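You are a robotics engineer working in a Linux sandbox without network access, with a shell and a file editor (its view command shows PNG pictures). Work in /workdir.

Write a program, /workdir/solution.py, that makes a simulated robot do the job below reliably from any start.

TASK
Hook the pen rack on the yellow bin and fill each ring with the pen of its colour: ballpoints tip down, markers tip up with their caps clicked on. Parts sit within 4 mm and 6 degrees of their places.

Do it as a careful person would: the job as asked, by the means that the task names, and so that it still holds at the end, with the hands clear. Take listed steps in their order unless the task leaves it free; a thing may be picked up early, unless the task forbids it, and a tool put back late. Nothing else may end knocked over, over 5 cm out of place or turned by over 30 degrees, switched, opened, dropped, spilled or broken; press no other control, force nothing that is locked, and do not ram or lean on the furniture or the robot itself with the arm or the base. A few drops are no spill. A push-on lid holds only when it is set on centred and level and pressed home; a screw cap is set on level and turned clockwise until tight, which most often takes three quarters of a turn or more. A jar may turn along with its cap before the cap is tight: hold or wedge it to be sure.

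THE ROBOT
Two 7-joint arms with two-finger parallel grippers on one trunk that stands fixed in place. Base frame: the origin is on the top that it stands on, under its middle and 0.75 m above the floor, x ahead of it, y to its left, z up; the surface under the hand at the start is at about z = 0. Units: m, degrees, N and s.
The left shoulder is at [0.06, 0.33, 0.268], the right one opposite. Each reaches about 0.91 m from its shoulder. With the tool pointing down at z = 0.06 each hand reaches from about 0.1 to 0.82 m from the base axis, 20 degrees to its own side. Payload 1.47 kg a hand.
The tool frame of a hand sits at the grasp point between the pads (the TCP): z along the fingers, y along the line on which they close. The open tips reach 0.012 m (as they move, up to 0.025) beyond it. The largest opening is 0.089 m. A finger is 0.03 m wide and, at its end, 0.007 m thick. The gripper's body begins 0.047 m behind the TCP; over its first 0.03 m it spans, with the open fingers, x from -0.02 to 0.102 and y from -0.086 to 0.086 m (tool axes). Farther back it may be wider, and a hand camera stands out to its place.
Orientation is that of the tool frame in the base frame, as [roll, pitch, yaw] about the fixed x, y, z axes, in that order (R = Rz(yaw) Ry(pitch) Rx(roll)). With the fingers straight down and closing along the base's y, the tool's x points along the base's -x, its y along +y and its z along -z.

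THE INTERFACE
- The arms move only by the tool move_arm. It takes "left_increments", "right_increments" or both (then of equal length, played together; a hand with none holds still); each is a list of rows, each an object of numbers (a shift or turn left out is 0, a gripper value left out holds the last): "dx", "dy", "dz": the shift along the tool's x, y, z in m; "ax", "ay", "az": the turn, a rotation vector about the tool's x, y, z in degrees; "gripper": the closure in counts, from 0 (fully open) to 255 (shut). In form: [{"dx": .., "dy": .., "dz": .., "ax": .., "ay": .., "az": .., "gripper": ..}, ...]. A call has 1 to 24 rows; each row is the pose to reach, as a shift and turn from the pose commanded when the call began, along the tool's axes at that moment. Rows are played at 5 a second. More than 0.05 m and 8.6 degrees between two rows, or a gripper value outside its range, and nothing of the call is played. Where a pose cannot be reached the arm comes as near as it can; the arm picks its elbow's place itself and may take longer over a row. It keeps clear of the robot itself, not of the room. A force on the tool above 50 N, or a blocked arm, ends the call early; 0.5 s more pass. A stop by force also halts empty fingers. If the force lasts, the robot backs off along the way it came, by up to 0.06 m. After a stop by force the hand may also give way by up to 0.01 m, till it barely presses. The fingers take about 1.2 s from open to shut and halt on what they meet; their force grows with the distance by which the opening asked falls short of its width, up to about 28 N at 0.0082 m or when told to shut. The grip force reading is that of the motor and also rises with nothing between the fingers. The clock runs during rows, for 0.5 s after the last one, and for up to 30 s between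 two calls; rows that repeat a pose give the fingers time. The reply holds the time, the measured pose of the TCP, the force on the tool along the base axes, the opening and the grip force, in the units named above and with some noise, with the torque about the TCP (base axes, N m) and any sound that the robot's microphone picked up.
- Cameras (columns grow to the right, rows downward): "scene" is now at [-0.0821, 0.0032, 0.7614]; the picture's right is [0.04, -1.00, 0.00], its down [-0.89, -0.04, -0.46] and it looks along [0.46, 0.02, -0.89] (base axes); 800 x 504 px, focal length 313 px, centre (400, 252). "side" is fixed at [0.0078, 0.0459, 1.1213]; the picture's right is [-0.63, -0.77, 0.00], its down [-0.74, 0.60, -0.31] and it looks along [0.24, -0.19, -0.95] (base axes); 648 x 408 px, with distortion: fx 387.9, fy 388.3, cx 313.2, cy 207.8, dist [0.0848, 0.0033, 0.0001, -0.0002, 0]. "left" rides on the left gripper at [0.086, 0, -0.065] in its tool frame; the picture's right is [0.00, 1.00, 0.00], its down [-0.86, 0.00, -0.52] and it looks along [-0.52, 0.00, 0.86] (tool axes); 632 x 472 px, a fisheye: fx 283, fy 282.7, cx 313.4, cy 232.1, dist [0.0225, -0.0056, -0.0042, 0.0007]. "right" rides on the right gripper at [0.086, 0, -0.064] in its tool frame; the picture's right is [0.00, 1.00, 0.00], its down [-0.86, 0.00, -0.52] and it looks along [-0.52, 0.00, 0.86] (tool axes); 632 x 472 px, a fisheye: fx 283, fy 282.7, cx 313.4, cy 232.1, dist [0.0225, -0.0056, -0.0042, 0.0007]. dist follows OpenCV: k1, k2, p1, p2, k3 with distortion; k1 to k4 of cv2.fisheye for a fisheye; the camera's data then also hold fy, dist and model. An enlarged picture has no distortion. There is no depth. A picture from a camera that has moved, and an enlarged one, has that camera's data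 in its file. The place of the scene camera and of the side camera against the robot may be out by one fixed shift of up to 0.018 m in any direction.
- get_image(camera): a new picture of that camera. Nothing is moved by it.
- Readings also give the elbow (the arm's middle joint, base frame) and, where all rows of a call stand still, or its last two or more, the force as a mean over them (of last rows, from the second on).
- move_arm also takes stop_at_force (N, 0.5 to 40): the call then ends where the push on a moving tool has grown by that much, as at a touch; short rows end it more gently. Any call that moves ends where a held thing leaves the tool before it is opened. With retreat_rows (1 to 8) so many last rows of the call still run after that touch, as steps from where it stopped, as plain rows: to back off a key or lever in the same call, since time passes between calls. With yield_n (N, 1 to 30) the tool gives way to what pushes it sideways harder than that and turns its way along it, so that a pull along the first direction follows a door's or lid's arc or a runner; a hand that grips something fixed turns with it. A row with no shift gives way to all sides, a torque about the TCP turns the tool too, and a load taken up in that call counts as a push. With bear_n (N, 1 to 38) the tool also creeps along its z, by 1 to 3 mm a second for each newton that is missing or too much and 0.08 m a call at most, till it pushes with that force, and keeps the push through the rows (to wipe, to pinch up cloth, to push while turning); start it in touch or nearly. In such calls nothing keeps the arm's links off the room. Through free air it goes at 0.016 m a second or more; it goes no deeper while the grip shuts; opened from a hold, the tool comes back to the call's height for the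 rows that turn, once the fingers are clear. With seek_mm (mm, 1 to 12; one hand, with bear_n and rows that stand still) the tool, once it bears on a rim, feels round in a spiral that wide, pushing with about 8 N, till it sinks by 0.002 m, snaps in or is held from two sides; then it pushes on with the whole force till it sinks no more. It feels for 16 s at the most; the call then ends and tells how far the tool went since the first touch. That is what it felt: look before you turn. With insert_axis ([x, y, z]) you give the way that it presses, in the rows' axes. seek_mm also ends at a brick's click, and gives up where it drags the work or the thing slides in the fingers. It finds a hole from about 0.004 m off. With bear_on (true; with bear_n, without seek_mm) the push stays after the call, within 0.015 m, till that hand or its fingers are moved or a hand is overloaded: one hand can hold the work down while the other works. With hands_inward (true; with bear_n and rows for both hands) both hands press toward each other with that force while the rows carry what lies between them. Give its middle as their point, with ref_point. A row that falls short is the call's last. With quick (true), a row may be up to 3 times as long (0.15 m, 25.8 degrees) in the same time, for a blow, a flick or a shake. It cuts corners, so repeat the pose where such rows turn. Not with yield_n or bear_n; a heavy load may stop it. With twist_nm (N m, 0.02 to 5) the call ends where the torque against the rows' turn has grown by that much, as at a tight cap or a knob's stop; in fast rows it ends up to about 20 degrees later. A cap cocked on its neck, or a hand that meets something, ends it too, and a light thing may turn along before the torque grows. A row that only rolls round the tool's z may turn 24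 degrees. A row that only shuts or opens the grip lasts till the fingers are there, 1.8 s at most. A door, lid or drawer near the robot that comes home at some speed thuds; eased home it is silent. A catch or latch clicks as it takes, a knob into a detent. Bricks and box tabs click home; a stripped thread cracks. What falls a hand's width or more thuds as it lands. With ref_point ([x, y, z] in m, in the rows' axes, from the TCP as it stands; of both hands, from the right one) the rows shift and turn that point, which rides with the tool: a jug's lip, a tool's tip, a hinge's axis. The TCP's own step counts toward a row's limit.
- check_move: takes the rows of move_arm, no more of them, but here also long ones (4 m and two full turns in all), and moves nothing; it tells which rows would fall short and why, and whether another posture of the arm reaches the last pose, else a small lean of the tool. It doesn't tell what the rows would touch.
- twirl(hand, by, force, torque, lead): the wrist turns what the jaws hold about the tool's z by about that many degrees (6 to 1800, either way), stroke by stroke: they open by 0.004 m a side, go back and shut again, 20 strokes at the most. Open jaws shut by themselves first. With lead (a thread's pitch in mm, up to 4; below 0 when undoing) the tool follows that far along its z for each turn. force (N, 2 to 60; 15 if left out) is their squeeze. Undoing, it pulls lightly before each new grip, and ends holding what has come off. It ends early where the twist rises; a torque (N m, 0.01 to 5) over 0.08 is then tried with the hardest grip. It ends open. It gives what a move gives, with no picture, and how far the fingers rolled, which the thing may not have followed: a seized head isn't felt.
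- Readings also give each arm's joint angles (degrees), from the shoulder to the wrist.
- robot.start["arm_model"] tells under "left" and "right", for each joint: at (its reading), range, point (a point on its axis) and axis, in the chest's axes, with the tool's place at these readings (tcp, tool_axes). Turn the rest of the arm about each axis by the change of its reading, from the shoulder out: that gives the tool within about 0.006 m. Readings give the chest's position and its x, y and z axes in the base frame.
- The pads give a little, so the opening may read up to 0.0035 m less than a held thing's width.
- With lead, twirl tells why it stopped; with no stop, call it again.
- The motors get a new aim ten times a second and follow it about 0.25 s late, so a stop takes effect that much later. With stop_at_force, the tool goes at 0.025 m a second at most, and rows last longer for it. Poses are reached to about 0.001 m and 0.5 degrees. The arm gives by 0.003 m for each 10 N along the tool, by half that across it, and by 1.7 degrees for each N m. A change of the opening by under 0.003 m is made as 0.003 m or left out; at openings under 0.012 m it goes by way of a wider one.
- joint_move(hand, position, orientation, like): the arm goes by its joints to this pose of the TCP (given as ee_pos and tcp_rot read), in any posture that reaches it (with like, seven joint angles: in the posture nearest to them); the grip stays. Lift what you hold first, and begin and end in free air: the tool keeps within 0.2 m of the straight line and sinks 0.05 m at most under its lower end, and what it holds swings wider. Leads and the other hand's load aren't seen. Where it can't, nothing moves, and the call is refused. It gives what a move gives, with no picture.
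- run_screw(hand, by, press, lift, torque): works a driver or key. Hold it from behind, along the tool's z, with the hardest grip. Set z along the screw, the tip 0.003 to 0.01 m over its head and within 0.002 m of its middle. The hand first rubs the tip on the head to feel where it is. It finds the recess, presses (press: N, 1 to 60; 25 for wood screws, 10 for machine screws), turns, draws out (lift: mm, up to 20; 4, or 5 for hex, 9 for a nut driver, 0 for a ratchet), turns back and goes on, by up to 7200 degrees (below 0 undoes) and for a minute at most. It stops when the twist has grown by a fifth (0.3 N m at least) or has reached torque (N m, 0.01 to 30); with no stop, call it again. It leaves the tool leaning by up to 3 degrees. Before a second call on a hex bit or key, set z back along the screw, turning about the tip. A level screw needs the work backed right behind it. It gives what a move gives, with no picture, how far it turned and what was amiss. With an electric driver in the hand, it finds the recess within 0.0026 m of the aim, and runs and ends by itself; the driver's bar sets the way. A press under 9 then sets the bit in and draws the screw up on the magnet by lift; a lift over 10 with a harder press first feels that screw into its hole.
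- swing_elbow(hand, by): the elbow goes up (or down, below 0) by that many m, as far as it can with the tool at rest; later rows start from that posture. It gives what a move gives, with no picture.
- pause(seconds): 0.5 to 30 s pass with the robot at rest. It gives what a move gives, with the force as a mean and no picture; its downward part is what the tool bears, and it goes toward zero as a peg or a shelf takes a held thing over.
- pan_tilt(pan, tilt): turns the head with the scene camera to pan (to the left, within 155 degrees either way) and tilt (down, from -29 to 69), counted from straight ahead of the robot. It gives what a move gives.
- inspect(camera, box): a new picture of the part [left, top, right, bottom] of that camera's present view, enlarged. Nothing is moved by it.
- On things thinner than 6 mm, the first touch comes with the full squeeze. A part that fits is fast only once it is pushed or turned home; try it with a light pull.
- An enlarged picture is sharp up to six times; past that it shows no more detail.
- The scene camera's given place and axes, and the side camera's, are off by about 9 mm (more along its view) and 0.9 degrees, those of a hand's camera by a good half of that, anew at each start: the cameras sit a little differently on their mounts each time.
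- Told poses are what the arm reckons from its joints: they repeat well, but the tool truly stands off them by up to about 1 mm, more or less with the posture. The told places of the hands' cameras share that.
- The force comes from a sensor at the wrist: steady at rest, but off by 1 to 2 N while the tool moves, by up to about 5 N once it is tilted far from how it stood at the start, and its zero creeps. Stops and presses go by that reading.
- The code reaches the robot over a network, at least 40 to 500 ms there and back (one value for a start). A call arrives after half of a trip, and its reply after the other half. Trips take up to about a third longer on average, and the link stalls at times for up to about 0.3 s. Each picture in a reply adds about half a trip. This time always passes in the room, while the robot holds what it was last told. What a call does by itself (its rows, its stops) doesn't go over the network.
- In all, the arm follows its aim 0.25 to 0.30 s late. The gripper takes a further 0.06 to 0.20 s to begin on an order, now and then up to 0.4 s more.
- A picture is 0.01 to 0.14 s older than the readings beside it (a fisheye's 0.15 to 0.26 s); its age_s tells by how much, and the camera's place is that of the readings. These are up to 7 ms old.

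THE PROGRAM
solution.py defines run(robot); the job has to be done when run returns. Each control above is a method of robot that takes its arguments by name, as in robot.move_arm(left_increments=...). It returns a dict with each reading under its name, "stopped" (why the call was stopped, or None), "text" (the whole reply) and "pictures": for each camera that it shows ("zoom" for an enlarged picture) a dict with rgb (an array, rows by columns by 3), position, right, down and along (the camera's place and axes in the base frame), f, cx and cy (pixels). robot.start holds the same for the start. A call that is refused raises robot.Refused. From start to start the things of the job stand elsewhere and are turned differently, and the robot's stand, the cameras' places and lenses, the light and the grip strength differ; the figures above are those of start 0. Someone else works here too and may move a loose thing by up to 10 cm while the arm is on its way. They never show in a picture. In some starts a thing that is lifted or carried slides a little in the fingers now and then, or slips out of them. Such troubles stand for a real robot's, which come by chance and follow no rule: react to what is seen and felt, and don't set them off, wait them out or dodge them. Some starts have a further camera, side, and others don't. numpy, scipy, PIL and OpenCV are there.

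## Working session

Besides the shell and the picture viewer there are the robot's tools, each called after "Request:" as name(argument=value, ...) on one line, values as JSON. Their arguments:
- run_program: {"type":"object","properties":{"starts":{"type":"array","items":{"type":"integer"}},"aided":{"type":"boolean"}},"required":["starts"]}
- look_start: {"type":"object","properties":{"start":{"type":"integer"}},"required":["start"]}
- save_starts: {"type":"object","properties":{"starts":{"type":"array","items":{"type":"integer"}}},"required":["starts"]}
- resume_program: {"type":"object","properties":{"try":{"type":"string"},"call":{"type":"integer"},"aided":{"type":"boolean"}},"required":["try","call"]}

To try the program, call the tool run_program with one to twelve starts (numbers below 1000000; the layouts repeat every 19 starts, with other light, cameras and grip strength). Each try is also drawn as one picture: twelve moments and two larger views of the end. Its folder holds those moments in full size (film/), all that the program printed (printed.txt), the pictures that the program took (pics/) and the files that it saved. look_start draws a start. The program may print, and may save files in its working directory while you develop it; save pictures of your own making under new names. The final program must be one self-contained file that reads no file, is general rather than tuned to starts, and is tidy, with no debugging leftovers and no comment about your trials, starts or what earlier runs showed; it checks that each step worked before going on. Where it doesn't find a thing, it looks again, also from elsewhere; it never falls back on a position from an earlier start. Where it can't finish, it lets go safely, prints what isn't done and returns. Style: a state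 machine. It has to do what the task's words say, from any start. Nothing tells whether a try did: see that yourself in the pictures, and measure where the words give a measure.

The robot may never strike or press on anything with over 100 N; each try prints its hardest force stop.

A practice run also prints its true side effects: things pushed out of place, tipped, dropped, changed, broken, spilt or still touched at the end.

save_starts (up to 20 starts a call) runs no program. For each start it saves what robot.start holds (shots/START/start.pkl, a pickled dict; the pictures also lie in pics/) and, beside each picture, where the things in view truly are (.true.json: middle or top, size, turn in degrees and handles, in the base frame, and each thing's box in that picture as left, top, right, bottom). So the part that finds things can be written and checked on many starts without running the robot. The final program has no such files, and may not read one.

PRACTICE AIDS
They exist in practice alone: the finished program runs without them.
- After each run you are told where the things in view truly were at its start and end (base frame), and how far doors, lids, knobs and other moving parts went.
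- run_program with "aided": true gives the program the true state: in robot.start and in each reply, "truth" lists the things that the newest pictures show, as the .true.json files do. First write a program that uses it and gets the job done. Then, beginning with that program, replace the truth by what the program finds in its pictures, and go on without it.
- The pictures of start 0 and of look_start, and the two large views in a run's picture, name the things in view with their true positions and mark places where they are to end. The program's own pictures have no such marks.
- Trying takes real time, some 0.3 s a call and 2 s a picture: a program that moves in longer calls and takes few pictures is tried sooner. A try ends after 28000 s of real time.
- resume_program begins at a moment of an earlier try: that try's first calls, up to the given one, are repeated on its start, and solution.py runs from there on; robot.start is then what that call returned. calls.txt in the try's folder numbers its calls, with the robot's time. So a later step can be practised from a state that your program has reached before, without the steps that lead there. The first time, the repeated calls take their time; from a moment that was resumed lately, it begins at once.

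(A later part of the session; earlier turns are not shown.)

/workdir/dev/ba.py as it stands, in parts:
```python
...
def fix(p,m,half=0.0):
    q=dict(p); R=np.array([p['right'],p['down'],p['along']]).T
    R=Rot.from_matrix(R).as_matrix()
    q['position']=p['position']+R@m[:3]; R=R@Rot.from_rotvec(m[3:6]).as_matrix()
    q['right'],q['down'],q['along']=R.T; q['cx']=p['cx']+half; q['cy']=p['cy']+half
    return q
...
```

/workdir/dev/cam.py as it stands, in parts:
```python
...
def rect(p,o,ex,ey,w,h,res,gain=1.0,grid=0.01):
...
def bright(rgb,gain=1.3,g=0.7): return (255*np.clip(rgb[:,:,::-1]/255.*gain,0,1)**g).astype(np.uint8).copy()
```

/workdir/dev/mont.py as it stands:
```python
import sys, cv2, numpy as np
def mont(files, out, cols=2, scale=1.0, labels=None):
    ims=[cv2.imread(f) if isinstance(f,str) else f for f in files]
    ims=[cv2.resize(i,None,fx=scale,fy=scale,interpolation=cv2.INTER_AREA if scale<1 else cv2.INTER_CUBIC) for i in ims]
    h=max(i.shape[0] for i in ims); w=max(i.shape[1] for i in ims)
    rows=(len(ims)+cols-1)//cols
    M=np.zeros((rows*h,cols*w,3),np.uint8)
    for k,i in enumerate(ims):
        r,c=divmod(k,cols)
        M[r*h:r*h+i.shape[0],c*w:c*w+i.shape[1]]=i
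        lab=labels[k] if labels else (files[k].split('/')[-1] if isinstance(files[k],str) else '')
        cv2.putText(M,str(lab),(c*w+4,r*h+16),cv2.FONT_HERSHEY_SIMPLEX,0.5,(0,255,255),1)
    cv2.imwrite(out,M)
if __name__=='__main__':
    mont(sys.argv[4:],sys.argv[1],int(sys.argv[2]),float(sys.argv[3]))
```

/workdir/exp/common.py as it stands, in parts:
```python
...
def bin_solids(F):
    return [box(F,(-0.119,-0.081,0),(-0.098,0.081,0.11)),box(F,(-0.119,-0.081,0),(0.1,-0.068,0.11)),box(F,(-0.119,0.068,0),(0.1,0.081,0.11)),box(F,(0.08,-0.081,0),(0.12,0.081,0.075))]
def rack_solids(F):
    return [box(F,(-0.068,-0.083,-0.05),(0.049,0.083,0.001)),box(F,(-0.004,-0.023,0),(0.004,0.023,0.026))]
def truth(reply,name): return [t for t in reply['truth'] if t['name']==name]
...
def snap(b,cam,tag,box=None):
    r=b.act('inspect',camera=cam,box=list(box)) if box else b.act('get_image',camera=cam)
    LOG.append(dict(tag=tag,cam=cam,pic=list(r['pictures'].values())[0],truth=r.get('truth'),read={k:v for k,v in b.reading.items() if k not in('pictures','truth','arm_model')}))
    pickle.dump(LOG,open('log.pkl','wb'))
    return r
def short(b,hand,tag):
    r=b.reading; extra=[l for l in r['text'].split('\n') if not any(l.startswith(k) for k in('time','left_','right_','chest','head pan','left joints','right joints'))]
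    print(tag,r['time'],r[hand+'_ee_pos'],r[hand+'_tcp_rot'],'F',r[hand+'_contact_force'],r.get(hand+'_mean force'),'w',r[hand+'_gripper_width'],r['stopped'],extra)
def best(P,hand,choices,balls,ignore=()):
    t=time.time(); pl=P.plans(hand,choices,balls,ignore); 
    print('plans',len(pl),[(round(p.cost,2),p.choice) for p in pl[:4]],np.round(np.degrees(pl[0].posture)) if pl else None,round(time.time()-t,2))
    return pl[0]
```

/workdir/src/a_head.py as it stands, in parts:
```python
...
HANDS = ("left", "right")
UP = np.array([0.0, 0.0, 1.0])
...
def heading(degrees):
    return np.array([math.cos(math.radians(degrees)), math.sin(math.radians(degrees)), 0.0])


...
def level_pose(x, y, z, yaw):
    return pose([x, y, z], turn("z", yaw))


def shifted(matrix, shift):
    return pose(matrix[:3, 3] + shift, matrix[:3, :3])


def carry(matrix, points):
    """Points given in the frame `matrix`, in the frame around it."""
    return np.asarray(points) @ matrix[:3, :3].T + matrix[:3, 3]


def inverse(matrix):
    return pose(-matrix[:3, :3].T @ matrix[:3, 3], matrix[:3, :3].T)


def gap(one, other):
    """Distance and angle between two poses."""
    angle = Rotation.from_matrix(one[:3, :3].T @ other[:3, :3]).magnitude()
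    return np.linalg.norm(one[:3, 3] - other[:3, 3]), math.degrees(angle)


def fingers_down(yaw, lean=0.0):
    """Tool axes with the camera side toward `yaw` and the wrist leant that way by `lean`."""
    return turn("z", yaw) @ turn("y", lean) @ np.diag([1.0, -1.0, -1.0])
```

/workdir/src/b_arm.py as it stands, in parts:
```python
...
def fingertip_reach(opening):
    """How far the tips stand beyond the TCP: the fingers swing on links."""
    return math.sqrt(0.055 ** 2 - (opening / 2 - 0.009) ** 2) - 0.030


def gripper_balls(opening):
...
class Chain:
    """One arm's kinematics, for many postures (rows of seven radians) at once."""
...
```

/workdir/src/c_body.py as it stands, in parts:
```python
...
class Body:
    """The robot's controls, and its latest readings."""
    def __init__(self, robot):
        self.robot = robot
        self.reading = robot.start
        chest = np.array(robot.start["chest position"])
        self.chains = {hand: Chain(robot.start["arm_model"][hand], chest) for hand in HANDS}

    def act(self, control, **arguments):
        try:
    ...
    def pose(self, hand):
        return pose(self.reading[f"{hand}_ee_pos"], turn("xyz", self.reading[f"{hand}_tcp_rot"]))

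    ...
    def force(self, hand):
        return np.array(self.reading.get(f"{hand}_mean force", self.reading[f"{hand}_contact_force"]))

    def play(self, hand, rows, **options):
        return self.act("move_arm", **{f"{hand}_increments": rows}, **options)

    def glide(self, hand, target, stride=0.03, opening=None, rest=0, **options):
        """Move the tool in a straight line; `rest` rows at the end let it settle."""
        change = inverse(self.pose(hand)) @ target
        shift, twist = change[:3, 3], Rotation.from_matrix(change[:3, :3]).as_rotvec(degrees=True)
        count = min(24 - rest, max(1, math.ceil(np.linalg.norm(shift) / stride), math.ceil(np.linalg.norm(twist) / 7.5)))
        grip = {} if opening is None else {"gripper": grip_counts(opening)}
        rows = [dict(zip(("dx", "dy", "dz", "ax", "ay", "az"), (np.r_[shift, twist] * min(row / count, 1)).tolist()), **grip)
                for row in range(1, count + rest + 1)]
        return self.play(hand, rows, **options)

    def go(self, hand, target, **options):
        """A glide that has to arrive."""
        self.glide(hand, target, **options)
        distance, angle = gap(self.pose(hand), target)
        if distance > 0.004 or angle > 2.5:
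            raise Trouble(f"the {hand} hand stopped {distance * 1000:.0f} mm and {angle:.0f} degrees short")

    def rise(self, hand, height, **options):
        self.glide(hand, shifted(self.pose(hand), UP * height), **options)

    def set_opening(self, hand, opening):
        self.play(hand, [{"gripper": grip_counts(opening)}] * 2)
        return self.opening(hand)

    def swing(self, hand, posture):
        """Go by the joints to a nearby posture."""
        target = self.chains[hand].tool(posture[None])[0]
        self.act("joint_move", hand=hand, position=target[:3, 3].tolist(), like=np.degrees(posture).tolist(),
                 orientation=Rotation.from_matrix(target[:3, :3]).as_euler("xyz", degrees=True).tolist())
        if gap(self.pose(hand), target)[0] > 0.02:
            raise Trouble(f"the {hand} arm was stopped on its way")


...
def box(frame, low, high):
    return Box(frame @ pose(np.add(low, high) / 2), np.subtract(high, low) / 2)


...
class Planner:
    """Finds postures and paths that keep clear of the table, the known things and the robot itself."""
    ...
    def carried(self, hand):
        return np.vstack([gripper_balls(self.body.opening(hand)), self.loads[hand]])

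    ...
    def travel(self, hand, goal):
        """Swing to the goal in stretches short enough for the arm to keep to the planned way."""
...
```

View /workdir/dev/m.png

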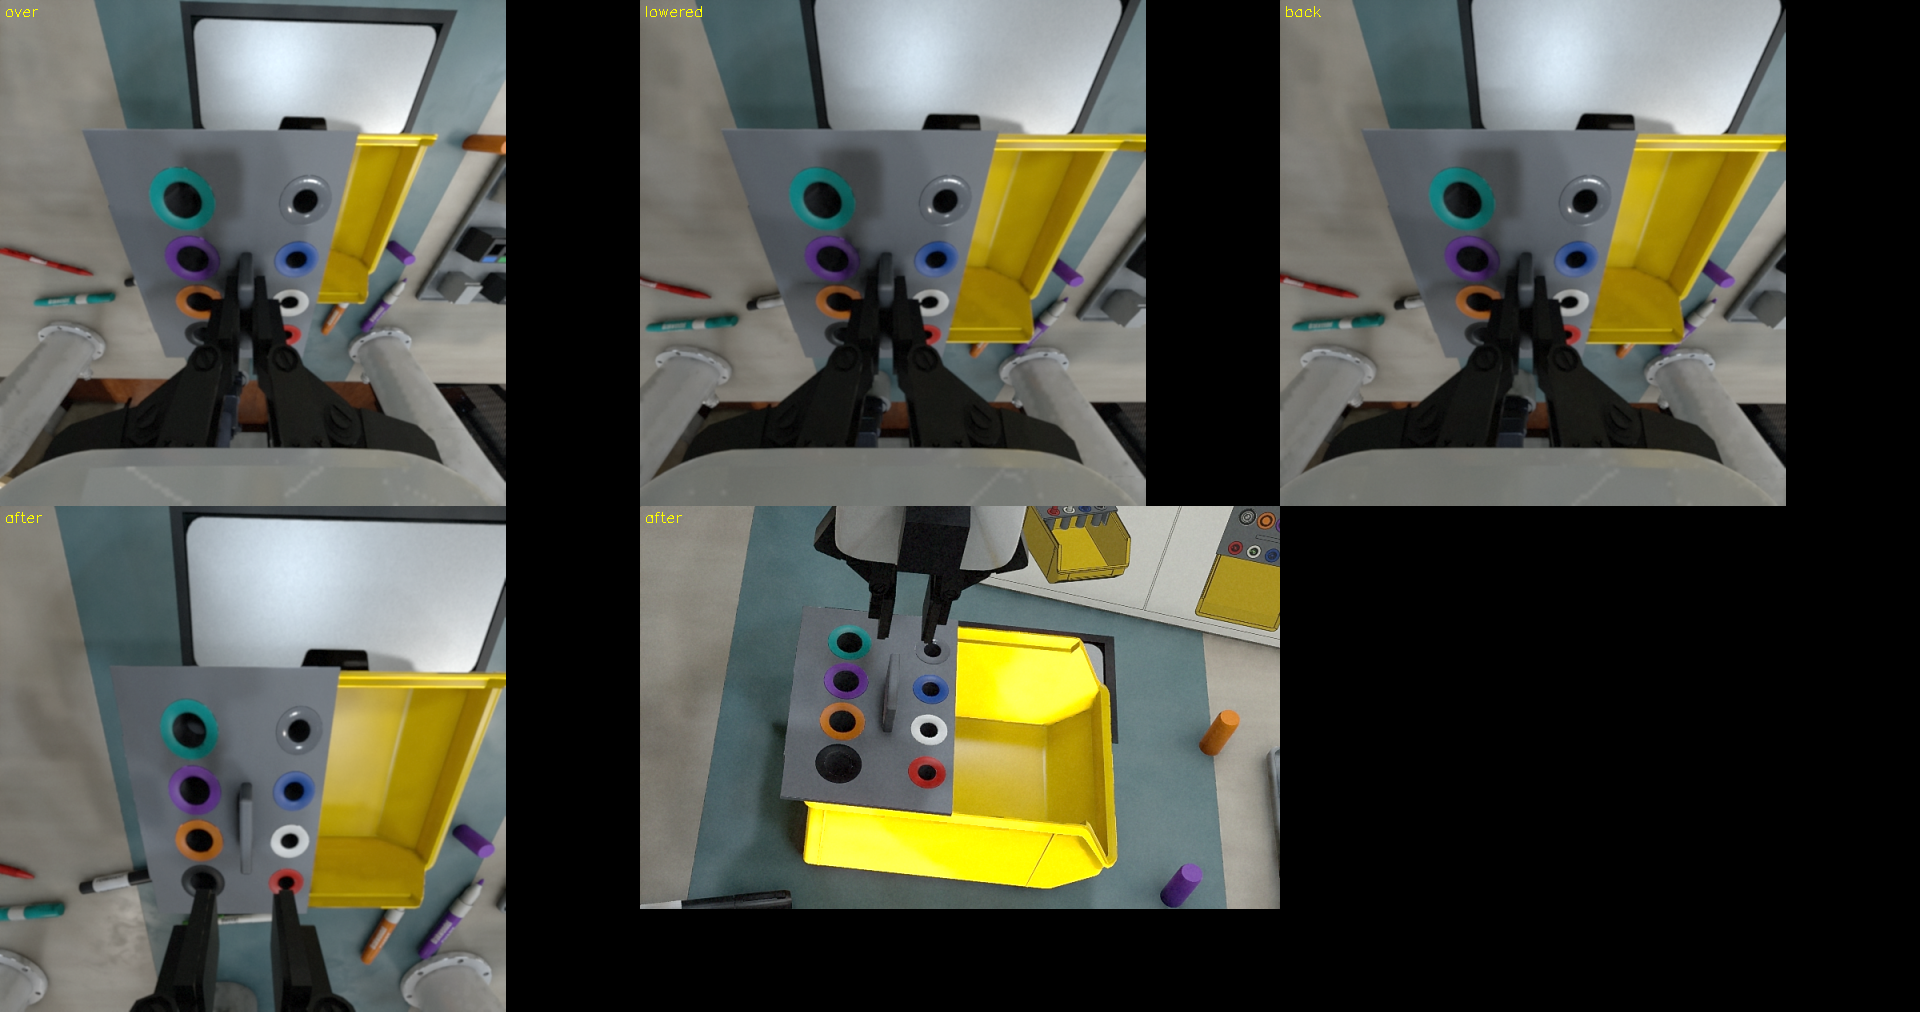

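```bash
cd /workdir; python3 - <<'E'
import sys; sys.path.insert(0,'dev')
from ba import *
L=pickle.load(open('runs/006_start1/log.pkl','rb'))
m=np.array([0,.001,.0037,*np.radians([.3,.18,-.06])])
# direction = from the end that goes down to the end that stays up
P={'blue':(0.486,0.3,.005,-166),'red':(0.27,0.278,.005,71),'teal':(0.191,0.273,.009,-83),'black':(0.251,0.098,.009,-76),'clear':(0.25,-0.075,.005,-91),'white':(0.186,-0.023,.005,97),'orange':(0.178,-0.211,.008,-11),'purple':(0.189,-0.29,.008,-13)}
out=[]
for l in L:
    if l['tag'] in P:
        x,y,z,a=P[l['tag']]; a=np.radians(a); ex=np.array([np.cos(a),np.sin(a),0]); ey=np.array([ex[1],-ex[0],0])
        im=rect(fix(l['pics'][0],m if l['hand']=='left' else m*0),[x,y,z],ex,ey,1600,200,0.0001*1.0 if 0 else 0.0001,1.3,grid=0)
        im=rect(fix(l['pics'][0],m if l['hand']=='left' else m*0),[x,y,z],ex,ey,1280,200,0.000125,1.3,grid=0)
        for k in range(-8,9): cv2.line(im,(640+80*k,0),(640+80*k,14),(0,255,0) if k else (0,0,255),1); cv2.line(im,(640+80*k,186),(640+80*k,200),(0,255,0) if k else (0,0,255),1)
        out.append(im)
cv2.imwrite('dev/m.png',np.vstack(out))
E
```

```text
(no output)
```

View /workdir/dev/m.png

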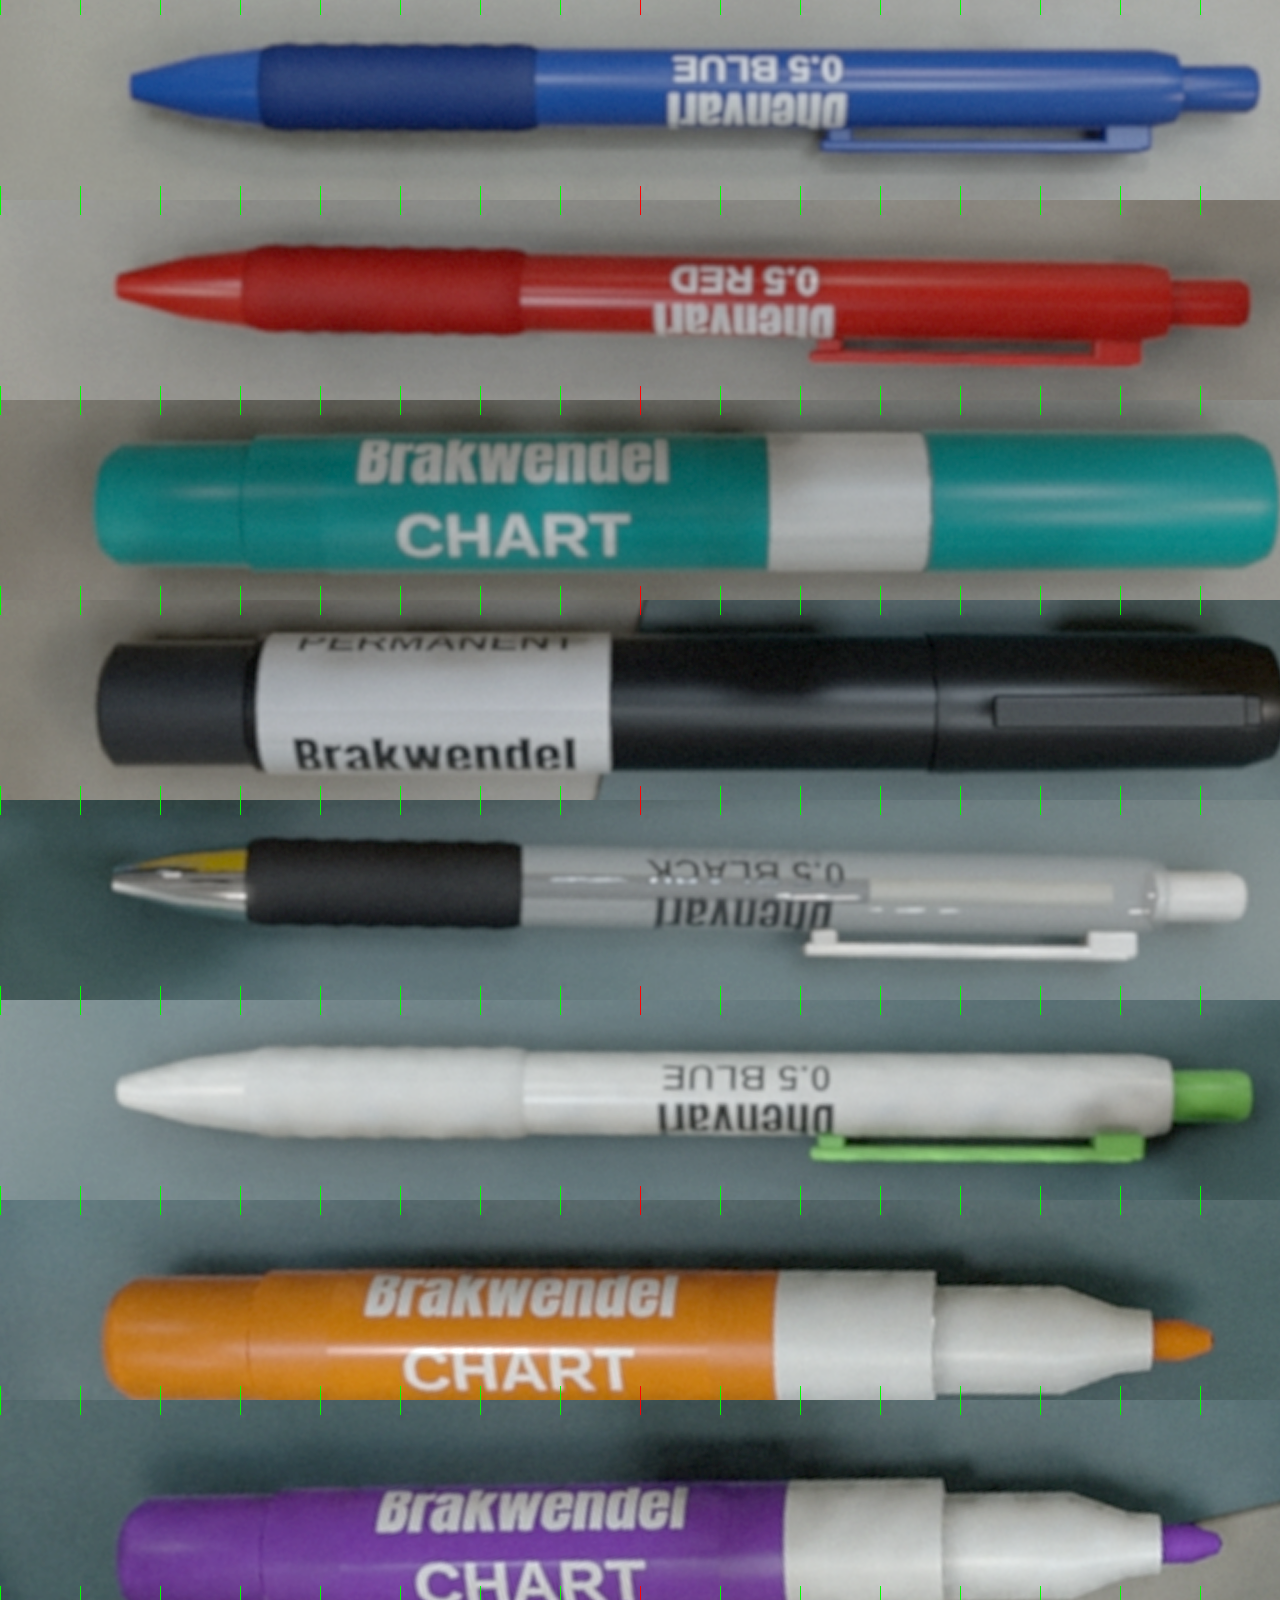

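```bash
cd /workdir; python3 - <<'E'
s=open('src/c_body.py').read()
s=s.replace('''        self.chains = {hand: Chain(robot.start["arm_model"][hand], chest) for hand in HANDS}
''','''        self.chains = {hand: Chain(robot.start["arm_model"][hand], chest) for hand in HANDS}
        self.aims = {hand: self.pose(hand) for hand in HANDS}
''')
s=s.replace("change = inverse(self.pose(hand)) @ target","change = inverse(self.aims[hand]) @ target")
s=s.replace('''        return self.play(hand, rows, **options)
''','''        reply = self.play(hand, rows, **options)
        distance, angle = gap(self.pose(hand), target)
        self.aims[hand] = target
        if reply["stopped"] and count > 0:
            self.aims[hand] = shifted(target, self.pose(hand)[:3, 3] - target[:3, 3])
        if angle > 2.5 or distance > 0.004 and not reply["stopped"]:
            self.aims[hand] = self.pose(hand)
        return reply
''')
s=s.replace("self.glide(hand, shifted(self.pose(hand), UP * height), **options)","self.glide(hand, shifted(self.aims[hand], UP * height), **options)")
s=s.replace('''        if gap(self.pose(hand), target)[0] > 0.02:
''','''        self.aims[hand] = target
        if gap(self.pose(hand), target)[0] > 0.02:
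            self.aims[hand] = self.pose(hand)
''')
open('src/c_body.py','w').write(s)
E
cat >> exp/common.py <<'E'
def err(b,h):
    T=b.pose(h); A=b.aims[h]
    return np.round((T[:3,3]-A[:3,3])*1000,1), np.round(Rotation.from_matrix(T[:3,:3]@A[:3,:3].T).as_rotvec(degrees=True),2)
def pen_grip(radius,at,lean,dia,gapz=0.0008):
    "tool pose in the pen frame (origin lower end, x along the pen, z up when lying)"
    R=fingers_down(0,lean); tip=fingertip_reach(dia); a=math.radians(lean)
    low=(0.011*math.sin(a)+0.004-0.004*math.cos(a))
    tipmid=np.array([at,0,-radius+gapz+low])
    return pose(tipmid-R[:,2]*tip,R)
def standing(hole,az):
    "pen frame standing in a hole; the pen frame's z (toward the wrist) points to az"
    z=heading(az); return pose(hole,np.column_stack([UP,np.cross(z,UP),z]))
def pen_balls(G,r,L): return np.c_[carry(inverse(G),[(x,0,0) for x in np.linspace(r,L-r,10)]),np.full(10,r)]
def getmodel(robot):
    if 'arm_model' not in robot.start: robot.start['arm_model']=MODEL
E
python3 - <<'E'
import pickle
s=pickle.load(open('/workdir/shots/1/start.pkl','rb'))
open('/workdir/exp/common.py','a').write('MODEL='+repr(s['arm_model'])+'\n')
E
cat > exp/e2.py <<'E'
def run(robot):
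    print('model' , 'arm_model' in robot.start, list(robot.start.keys())[:8])
    getmodel(robot)
    b=Body(robot); P=Planner(b); s=robot.start
    BN=level_pose(0.381,-0.083,0,-89); P.seen_around=BN[:3,3]; RK=level_pose(0.38,-0.018,0.114,-89)@pose([0.0095,0,0])
    P.solids={'bin':bin_solids(BN),'rack':rack_solids(RK),'leaflet':[box(level_pose(0.682,-0.213,0,-99),(-0.21,-0.1,0),(0.21,0.1,0.265))]}
    h='left'
    PEN=level_pose(0.251,0.098,0.0085,-76)@pose([-0.068,0,0]); G=pen_grip(0.0085,0.075,10,0.017); T=PEN@G
    pl=best(P,h,[[shifted(T,UP*0.13),T]],gripper_balls(0.032)); P.travel(h,pl.posture); print(err(b,h))
    b.go(h,shifted(T,UP*0.02),opening=0.032,rest=2); print(err(b,h))
    b.glide(h,shifted(T,UP*-0.008),stop_at_force=3,stride=0.002,rest=2); short(b,h,'touch'); print('tip z',b.pose(h)[2,3]-T[2,3]+0.0008)
    b.go(h,T,rest=2); print(err(b,h)); short(b,h,'at grasp')
    b.set_opening(h,0); short(b,h,'shut'); print(err(b,h)); snap(b,h,'grasp',(130,60,500,430)); TG=b.pose(h)
    b.rise(h,0.13); P.loads[h]=pen_balls(G,0.009,0.144)
    hole=carry(RK,[-0.030,-0.0525,0]); print(hole, carry(RK,[-0.030,0.0525,0]))
    azs=list(range(60,130,15))
    pl=best(P,h,[[standing(hole+UP*0.05,a)@G,standing(hole+UP*0.002,a)@G] for a in azs],P.carried(h)); P.travel(h,pl.posture); az=azs[pl.choice]; print(az,err(b,h))
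    b.go(h,standing(hole+UP*0.008,az)@G,rest=2); print(err(b,h)); r=snap(b,h,'over',(130,60,500,430)); print(truth(r,'permanent marker'))
    r=snap(b,'scene','over',(400,100,530,230)); print(truth(r,'permanent marker'))
    for off in [(0,0),(0.0015,0),(0.003,0),(-0.003,0),(0,0.0015),(0,0.003),(0,-0.003),(0,0)]:
        o=hole+heading(az)*off[0]+heading(az+90)*off[1]
        b.go(h,standing(o+UP*0.006,az)@G,rest=2); e=err(b,h); f0=b.force(h)
        b.glide(h,standing(o-UP*0.033,az)@G,stop_at_force=4,stride=0.003,rest=2)
        d=(b.pose(h)@inverse(G))[:3,3]-hole
        print(off,e,'depth',np.round(d*1000,1),'F',np.round(b.force(h)-f0,1),bool(b.reading['stopped']),b.reading['time'],[(t['name'],t['centre'],t.get('tilt')) for t in b.reading['truth'] if t['name'] in('permanent marker','pen rack','parts bin')])
        b.glide(h,shifted(b.aims[h],UP*(0.006-d[2])))
    b.glide(h,standing(hole-UP*0.05,az)@G,stop_at_force=4,stride=0.003,rest=2); print('bottom',np.round(((b.pose(h)@inverse(G))[:3,3]-hole)*1000,1))
    b.rise(h,0.002); b.set_opening(h,0.024); b.glide(h,shifted(b.aims[h],heading(az)*0.06),rest=2); r=snap(b,h,'after',(130,60,500,430));print(truth(r,'permanent marker'))
    b.glide(h,shifted(b.aims[h],heading(az)*0.06-UP*0.04),rest=2); r=snap(b,h,'after2',(130,60,500,430))
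E
cat src/a_head.py src/b_arm.py src/c_body.py exp/common.py exp/e2.py > solution.py
```

```text
(no output)
```

Request:
resume_program(try="runs/007_start1", call=30, aided=true)

```text
start 1: the program crashed; ended at 48 s after 0 calls; force stops 0; side effects: none; picture: runs/008_start1/film.png
truly, at the start (base frame, m): pen rack middle [0.487, 0.139, 0.038], turned 98.0 degrees; permanent marker middle [0.251, 0.098, 0.009], turned 14.0 degrees; chart marker middle [0.178, -0.211, 0.008], turned 169.0 degrees; chart marker middle [0.189, -0.29, 0.008], turned 167.0 degrees; chart marker middle [0.191, 0.273, 0.009], turned -83.0 degrees; ballpoint pen middle [0.27, 0.278, 0.005], turned 161.0 degrees; ballpoint pen middle [0.186, -0.023, 0.005], turned -173.0 degrees; ballpoint pen middle [0.486, 0.3, 0.005], turned -76.0 degrees; ballpoint pen middle [0.25, -0.075, 0.005], turned -1.0 degrees; marker cap middle [0.455, -0.3, 0.021], turned -125.0 degrees; marker cap middle [0.313, -0.261, 0.021], turned -43.0 degrees; parts bin middle [0.381, -0.086, 0.055], turned -89.0 degrees; marker cap middle [0.264, 0.045, 0.01], turned 14.0 degrees; clear pen button middle [0.249, -0.145, 0.005], slid to -0.0 (shut 0.0, open 0.005); jack carrier middle [0.33, -0.38, 0.023], turned -90.0 degrees; marker cap middle [0.198, 0.219, 0.009], turned -83.0 degrees
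truly, at the end (base frame, m): pen rack middle [0.38, -0.018, 0.106], turned -89.0 degrees; permanent marker middle [0.251, 0.098, 0.009], turned 14.0 degrees; chart marker middle [0.178, -0.211, 0.008], turned 169.0 degrees; chart marker middle [0.189, -0.29, 0.008], turned 167.0 degrees; chart marker middle [0.191, 0.273, 0.009], turned -83.0 degrees; ballpoint pen middle [0.27, 0.278, 0.005], turned 161.0 degrees; ballpoint pen middle [0.186, -0.023, 0.005], turned -173.0 degrees; ballpoint pen middle [0.486, 0.3, 0.005], turned -76.0 degrees; ballpoint pen middle [0.25, -0.075, 0.005], turned -1.0 degrees; marker cap middle [0.455, -0.3, 0.021], turned -125.0 degrees; marker cap middle [0.313, -0.261, 0.021], turned -43.0 degrees; parts bin middle [0.381, -0.083, 0.055], turned -89.0 degrees; marker cap middle [0.264, 0.045, 0.01], turned 14.0 degrees; cable box lid middle [0.506, -0.1, -0.001], turned to -0.0 degrees (shut 0.0, open 105.0); clear pen button middle [0.249, -0.145, 0.005], slid to -0.0 (shut 0.0, open 0.005); white pen button middle [0.177, 0.047, 0.005], slid to -0.0 (shut 0.0, open 0.005)
truly, parts that move: clear pen button slides from 0 (shut) to 5 (open) mm: -0 at the start, -0 to -0 on the way, -0 at the end; white pen button slides from 0 (shut) to 5 (open) mm: -0 at the start, -0 to -0 on the way, -0 at the end; cable box lid turns from 0 (shut) to 105 (open) degrees: -0 at the start, -0 to -0 on the way, -0 at the end; red pen button slides from 0 (shut) to 5 (open) mm: -0 at the start, -0 to -0 on the way, -0 at the end
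model True ['stopped', 'text', 'time', 'left_ee_pos', 'left_tcp_rot', 'left_contact_force', 'left_moment', 'left_gripper_width']
plans 0 [] None 0.0
Traceback (most recent call last):
  File "solution.py", line 477, in run
    pl=best(P,h,[[shifted(T,UP*0.13),T]],gripper_balls(0.032)); P.travel(h,pl.posture); print(err(b,h))
  File "solution.py", line 452, in best
    return pl[0]
           ~~^^^
IndexError: list index out of range
```

```bash
cd /workdir; cat runs/008*/printed.txt | head -30;  python3 - <<'E'
import sys,glob; sys.path.insert(0,'dev')
from cam import *
from mont import mont
L=pickle.load(open(glob.glob('runs/008*/log.pkl')[0],'rb'))
mont([bright(l['pic']['rgb'],1.2,0.75) for l in L],'dev/m.png',3,0.8,labels=[l['tag'] for l in L])
E
```

```text
model True ['stopped', 'text', 'time', 'left_ee_pos', 'left_tcp_rot', 'left_contact_force', 'left_moment', 'left_gripper_width']
plans 0 [] None 0.0
Traceback (most recent call last):
  File "solution.py", line 477, in run
    pl=best(P,h,[[shifted(T,UP*0.13),T]],gripper_balls(0.032)); P.travel(h,pl.posture); print(err(b,h))
  File "solution.py", line 452, in best
    return pl[0]
           ~~^^^
IndexError: list index out of rangeTraceback (most recent call last):
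  File "<stdin>", line 4, in <module>
IndexError: list index out of range
```

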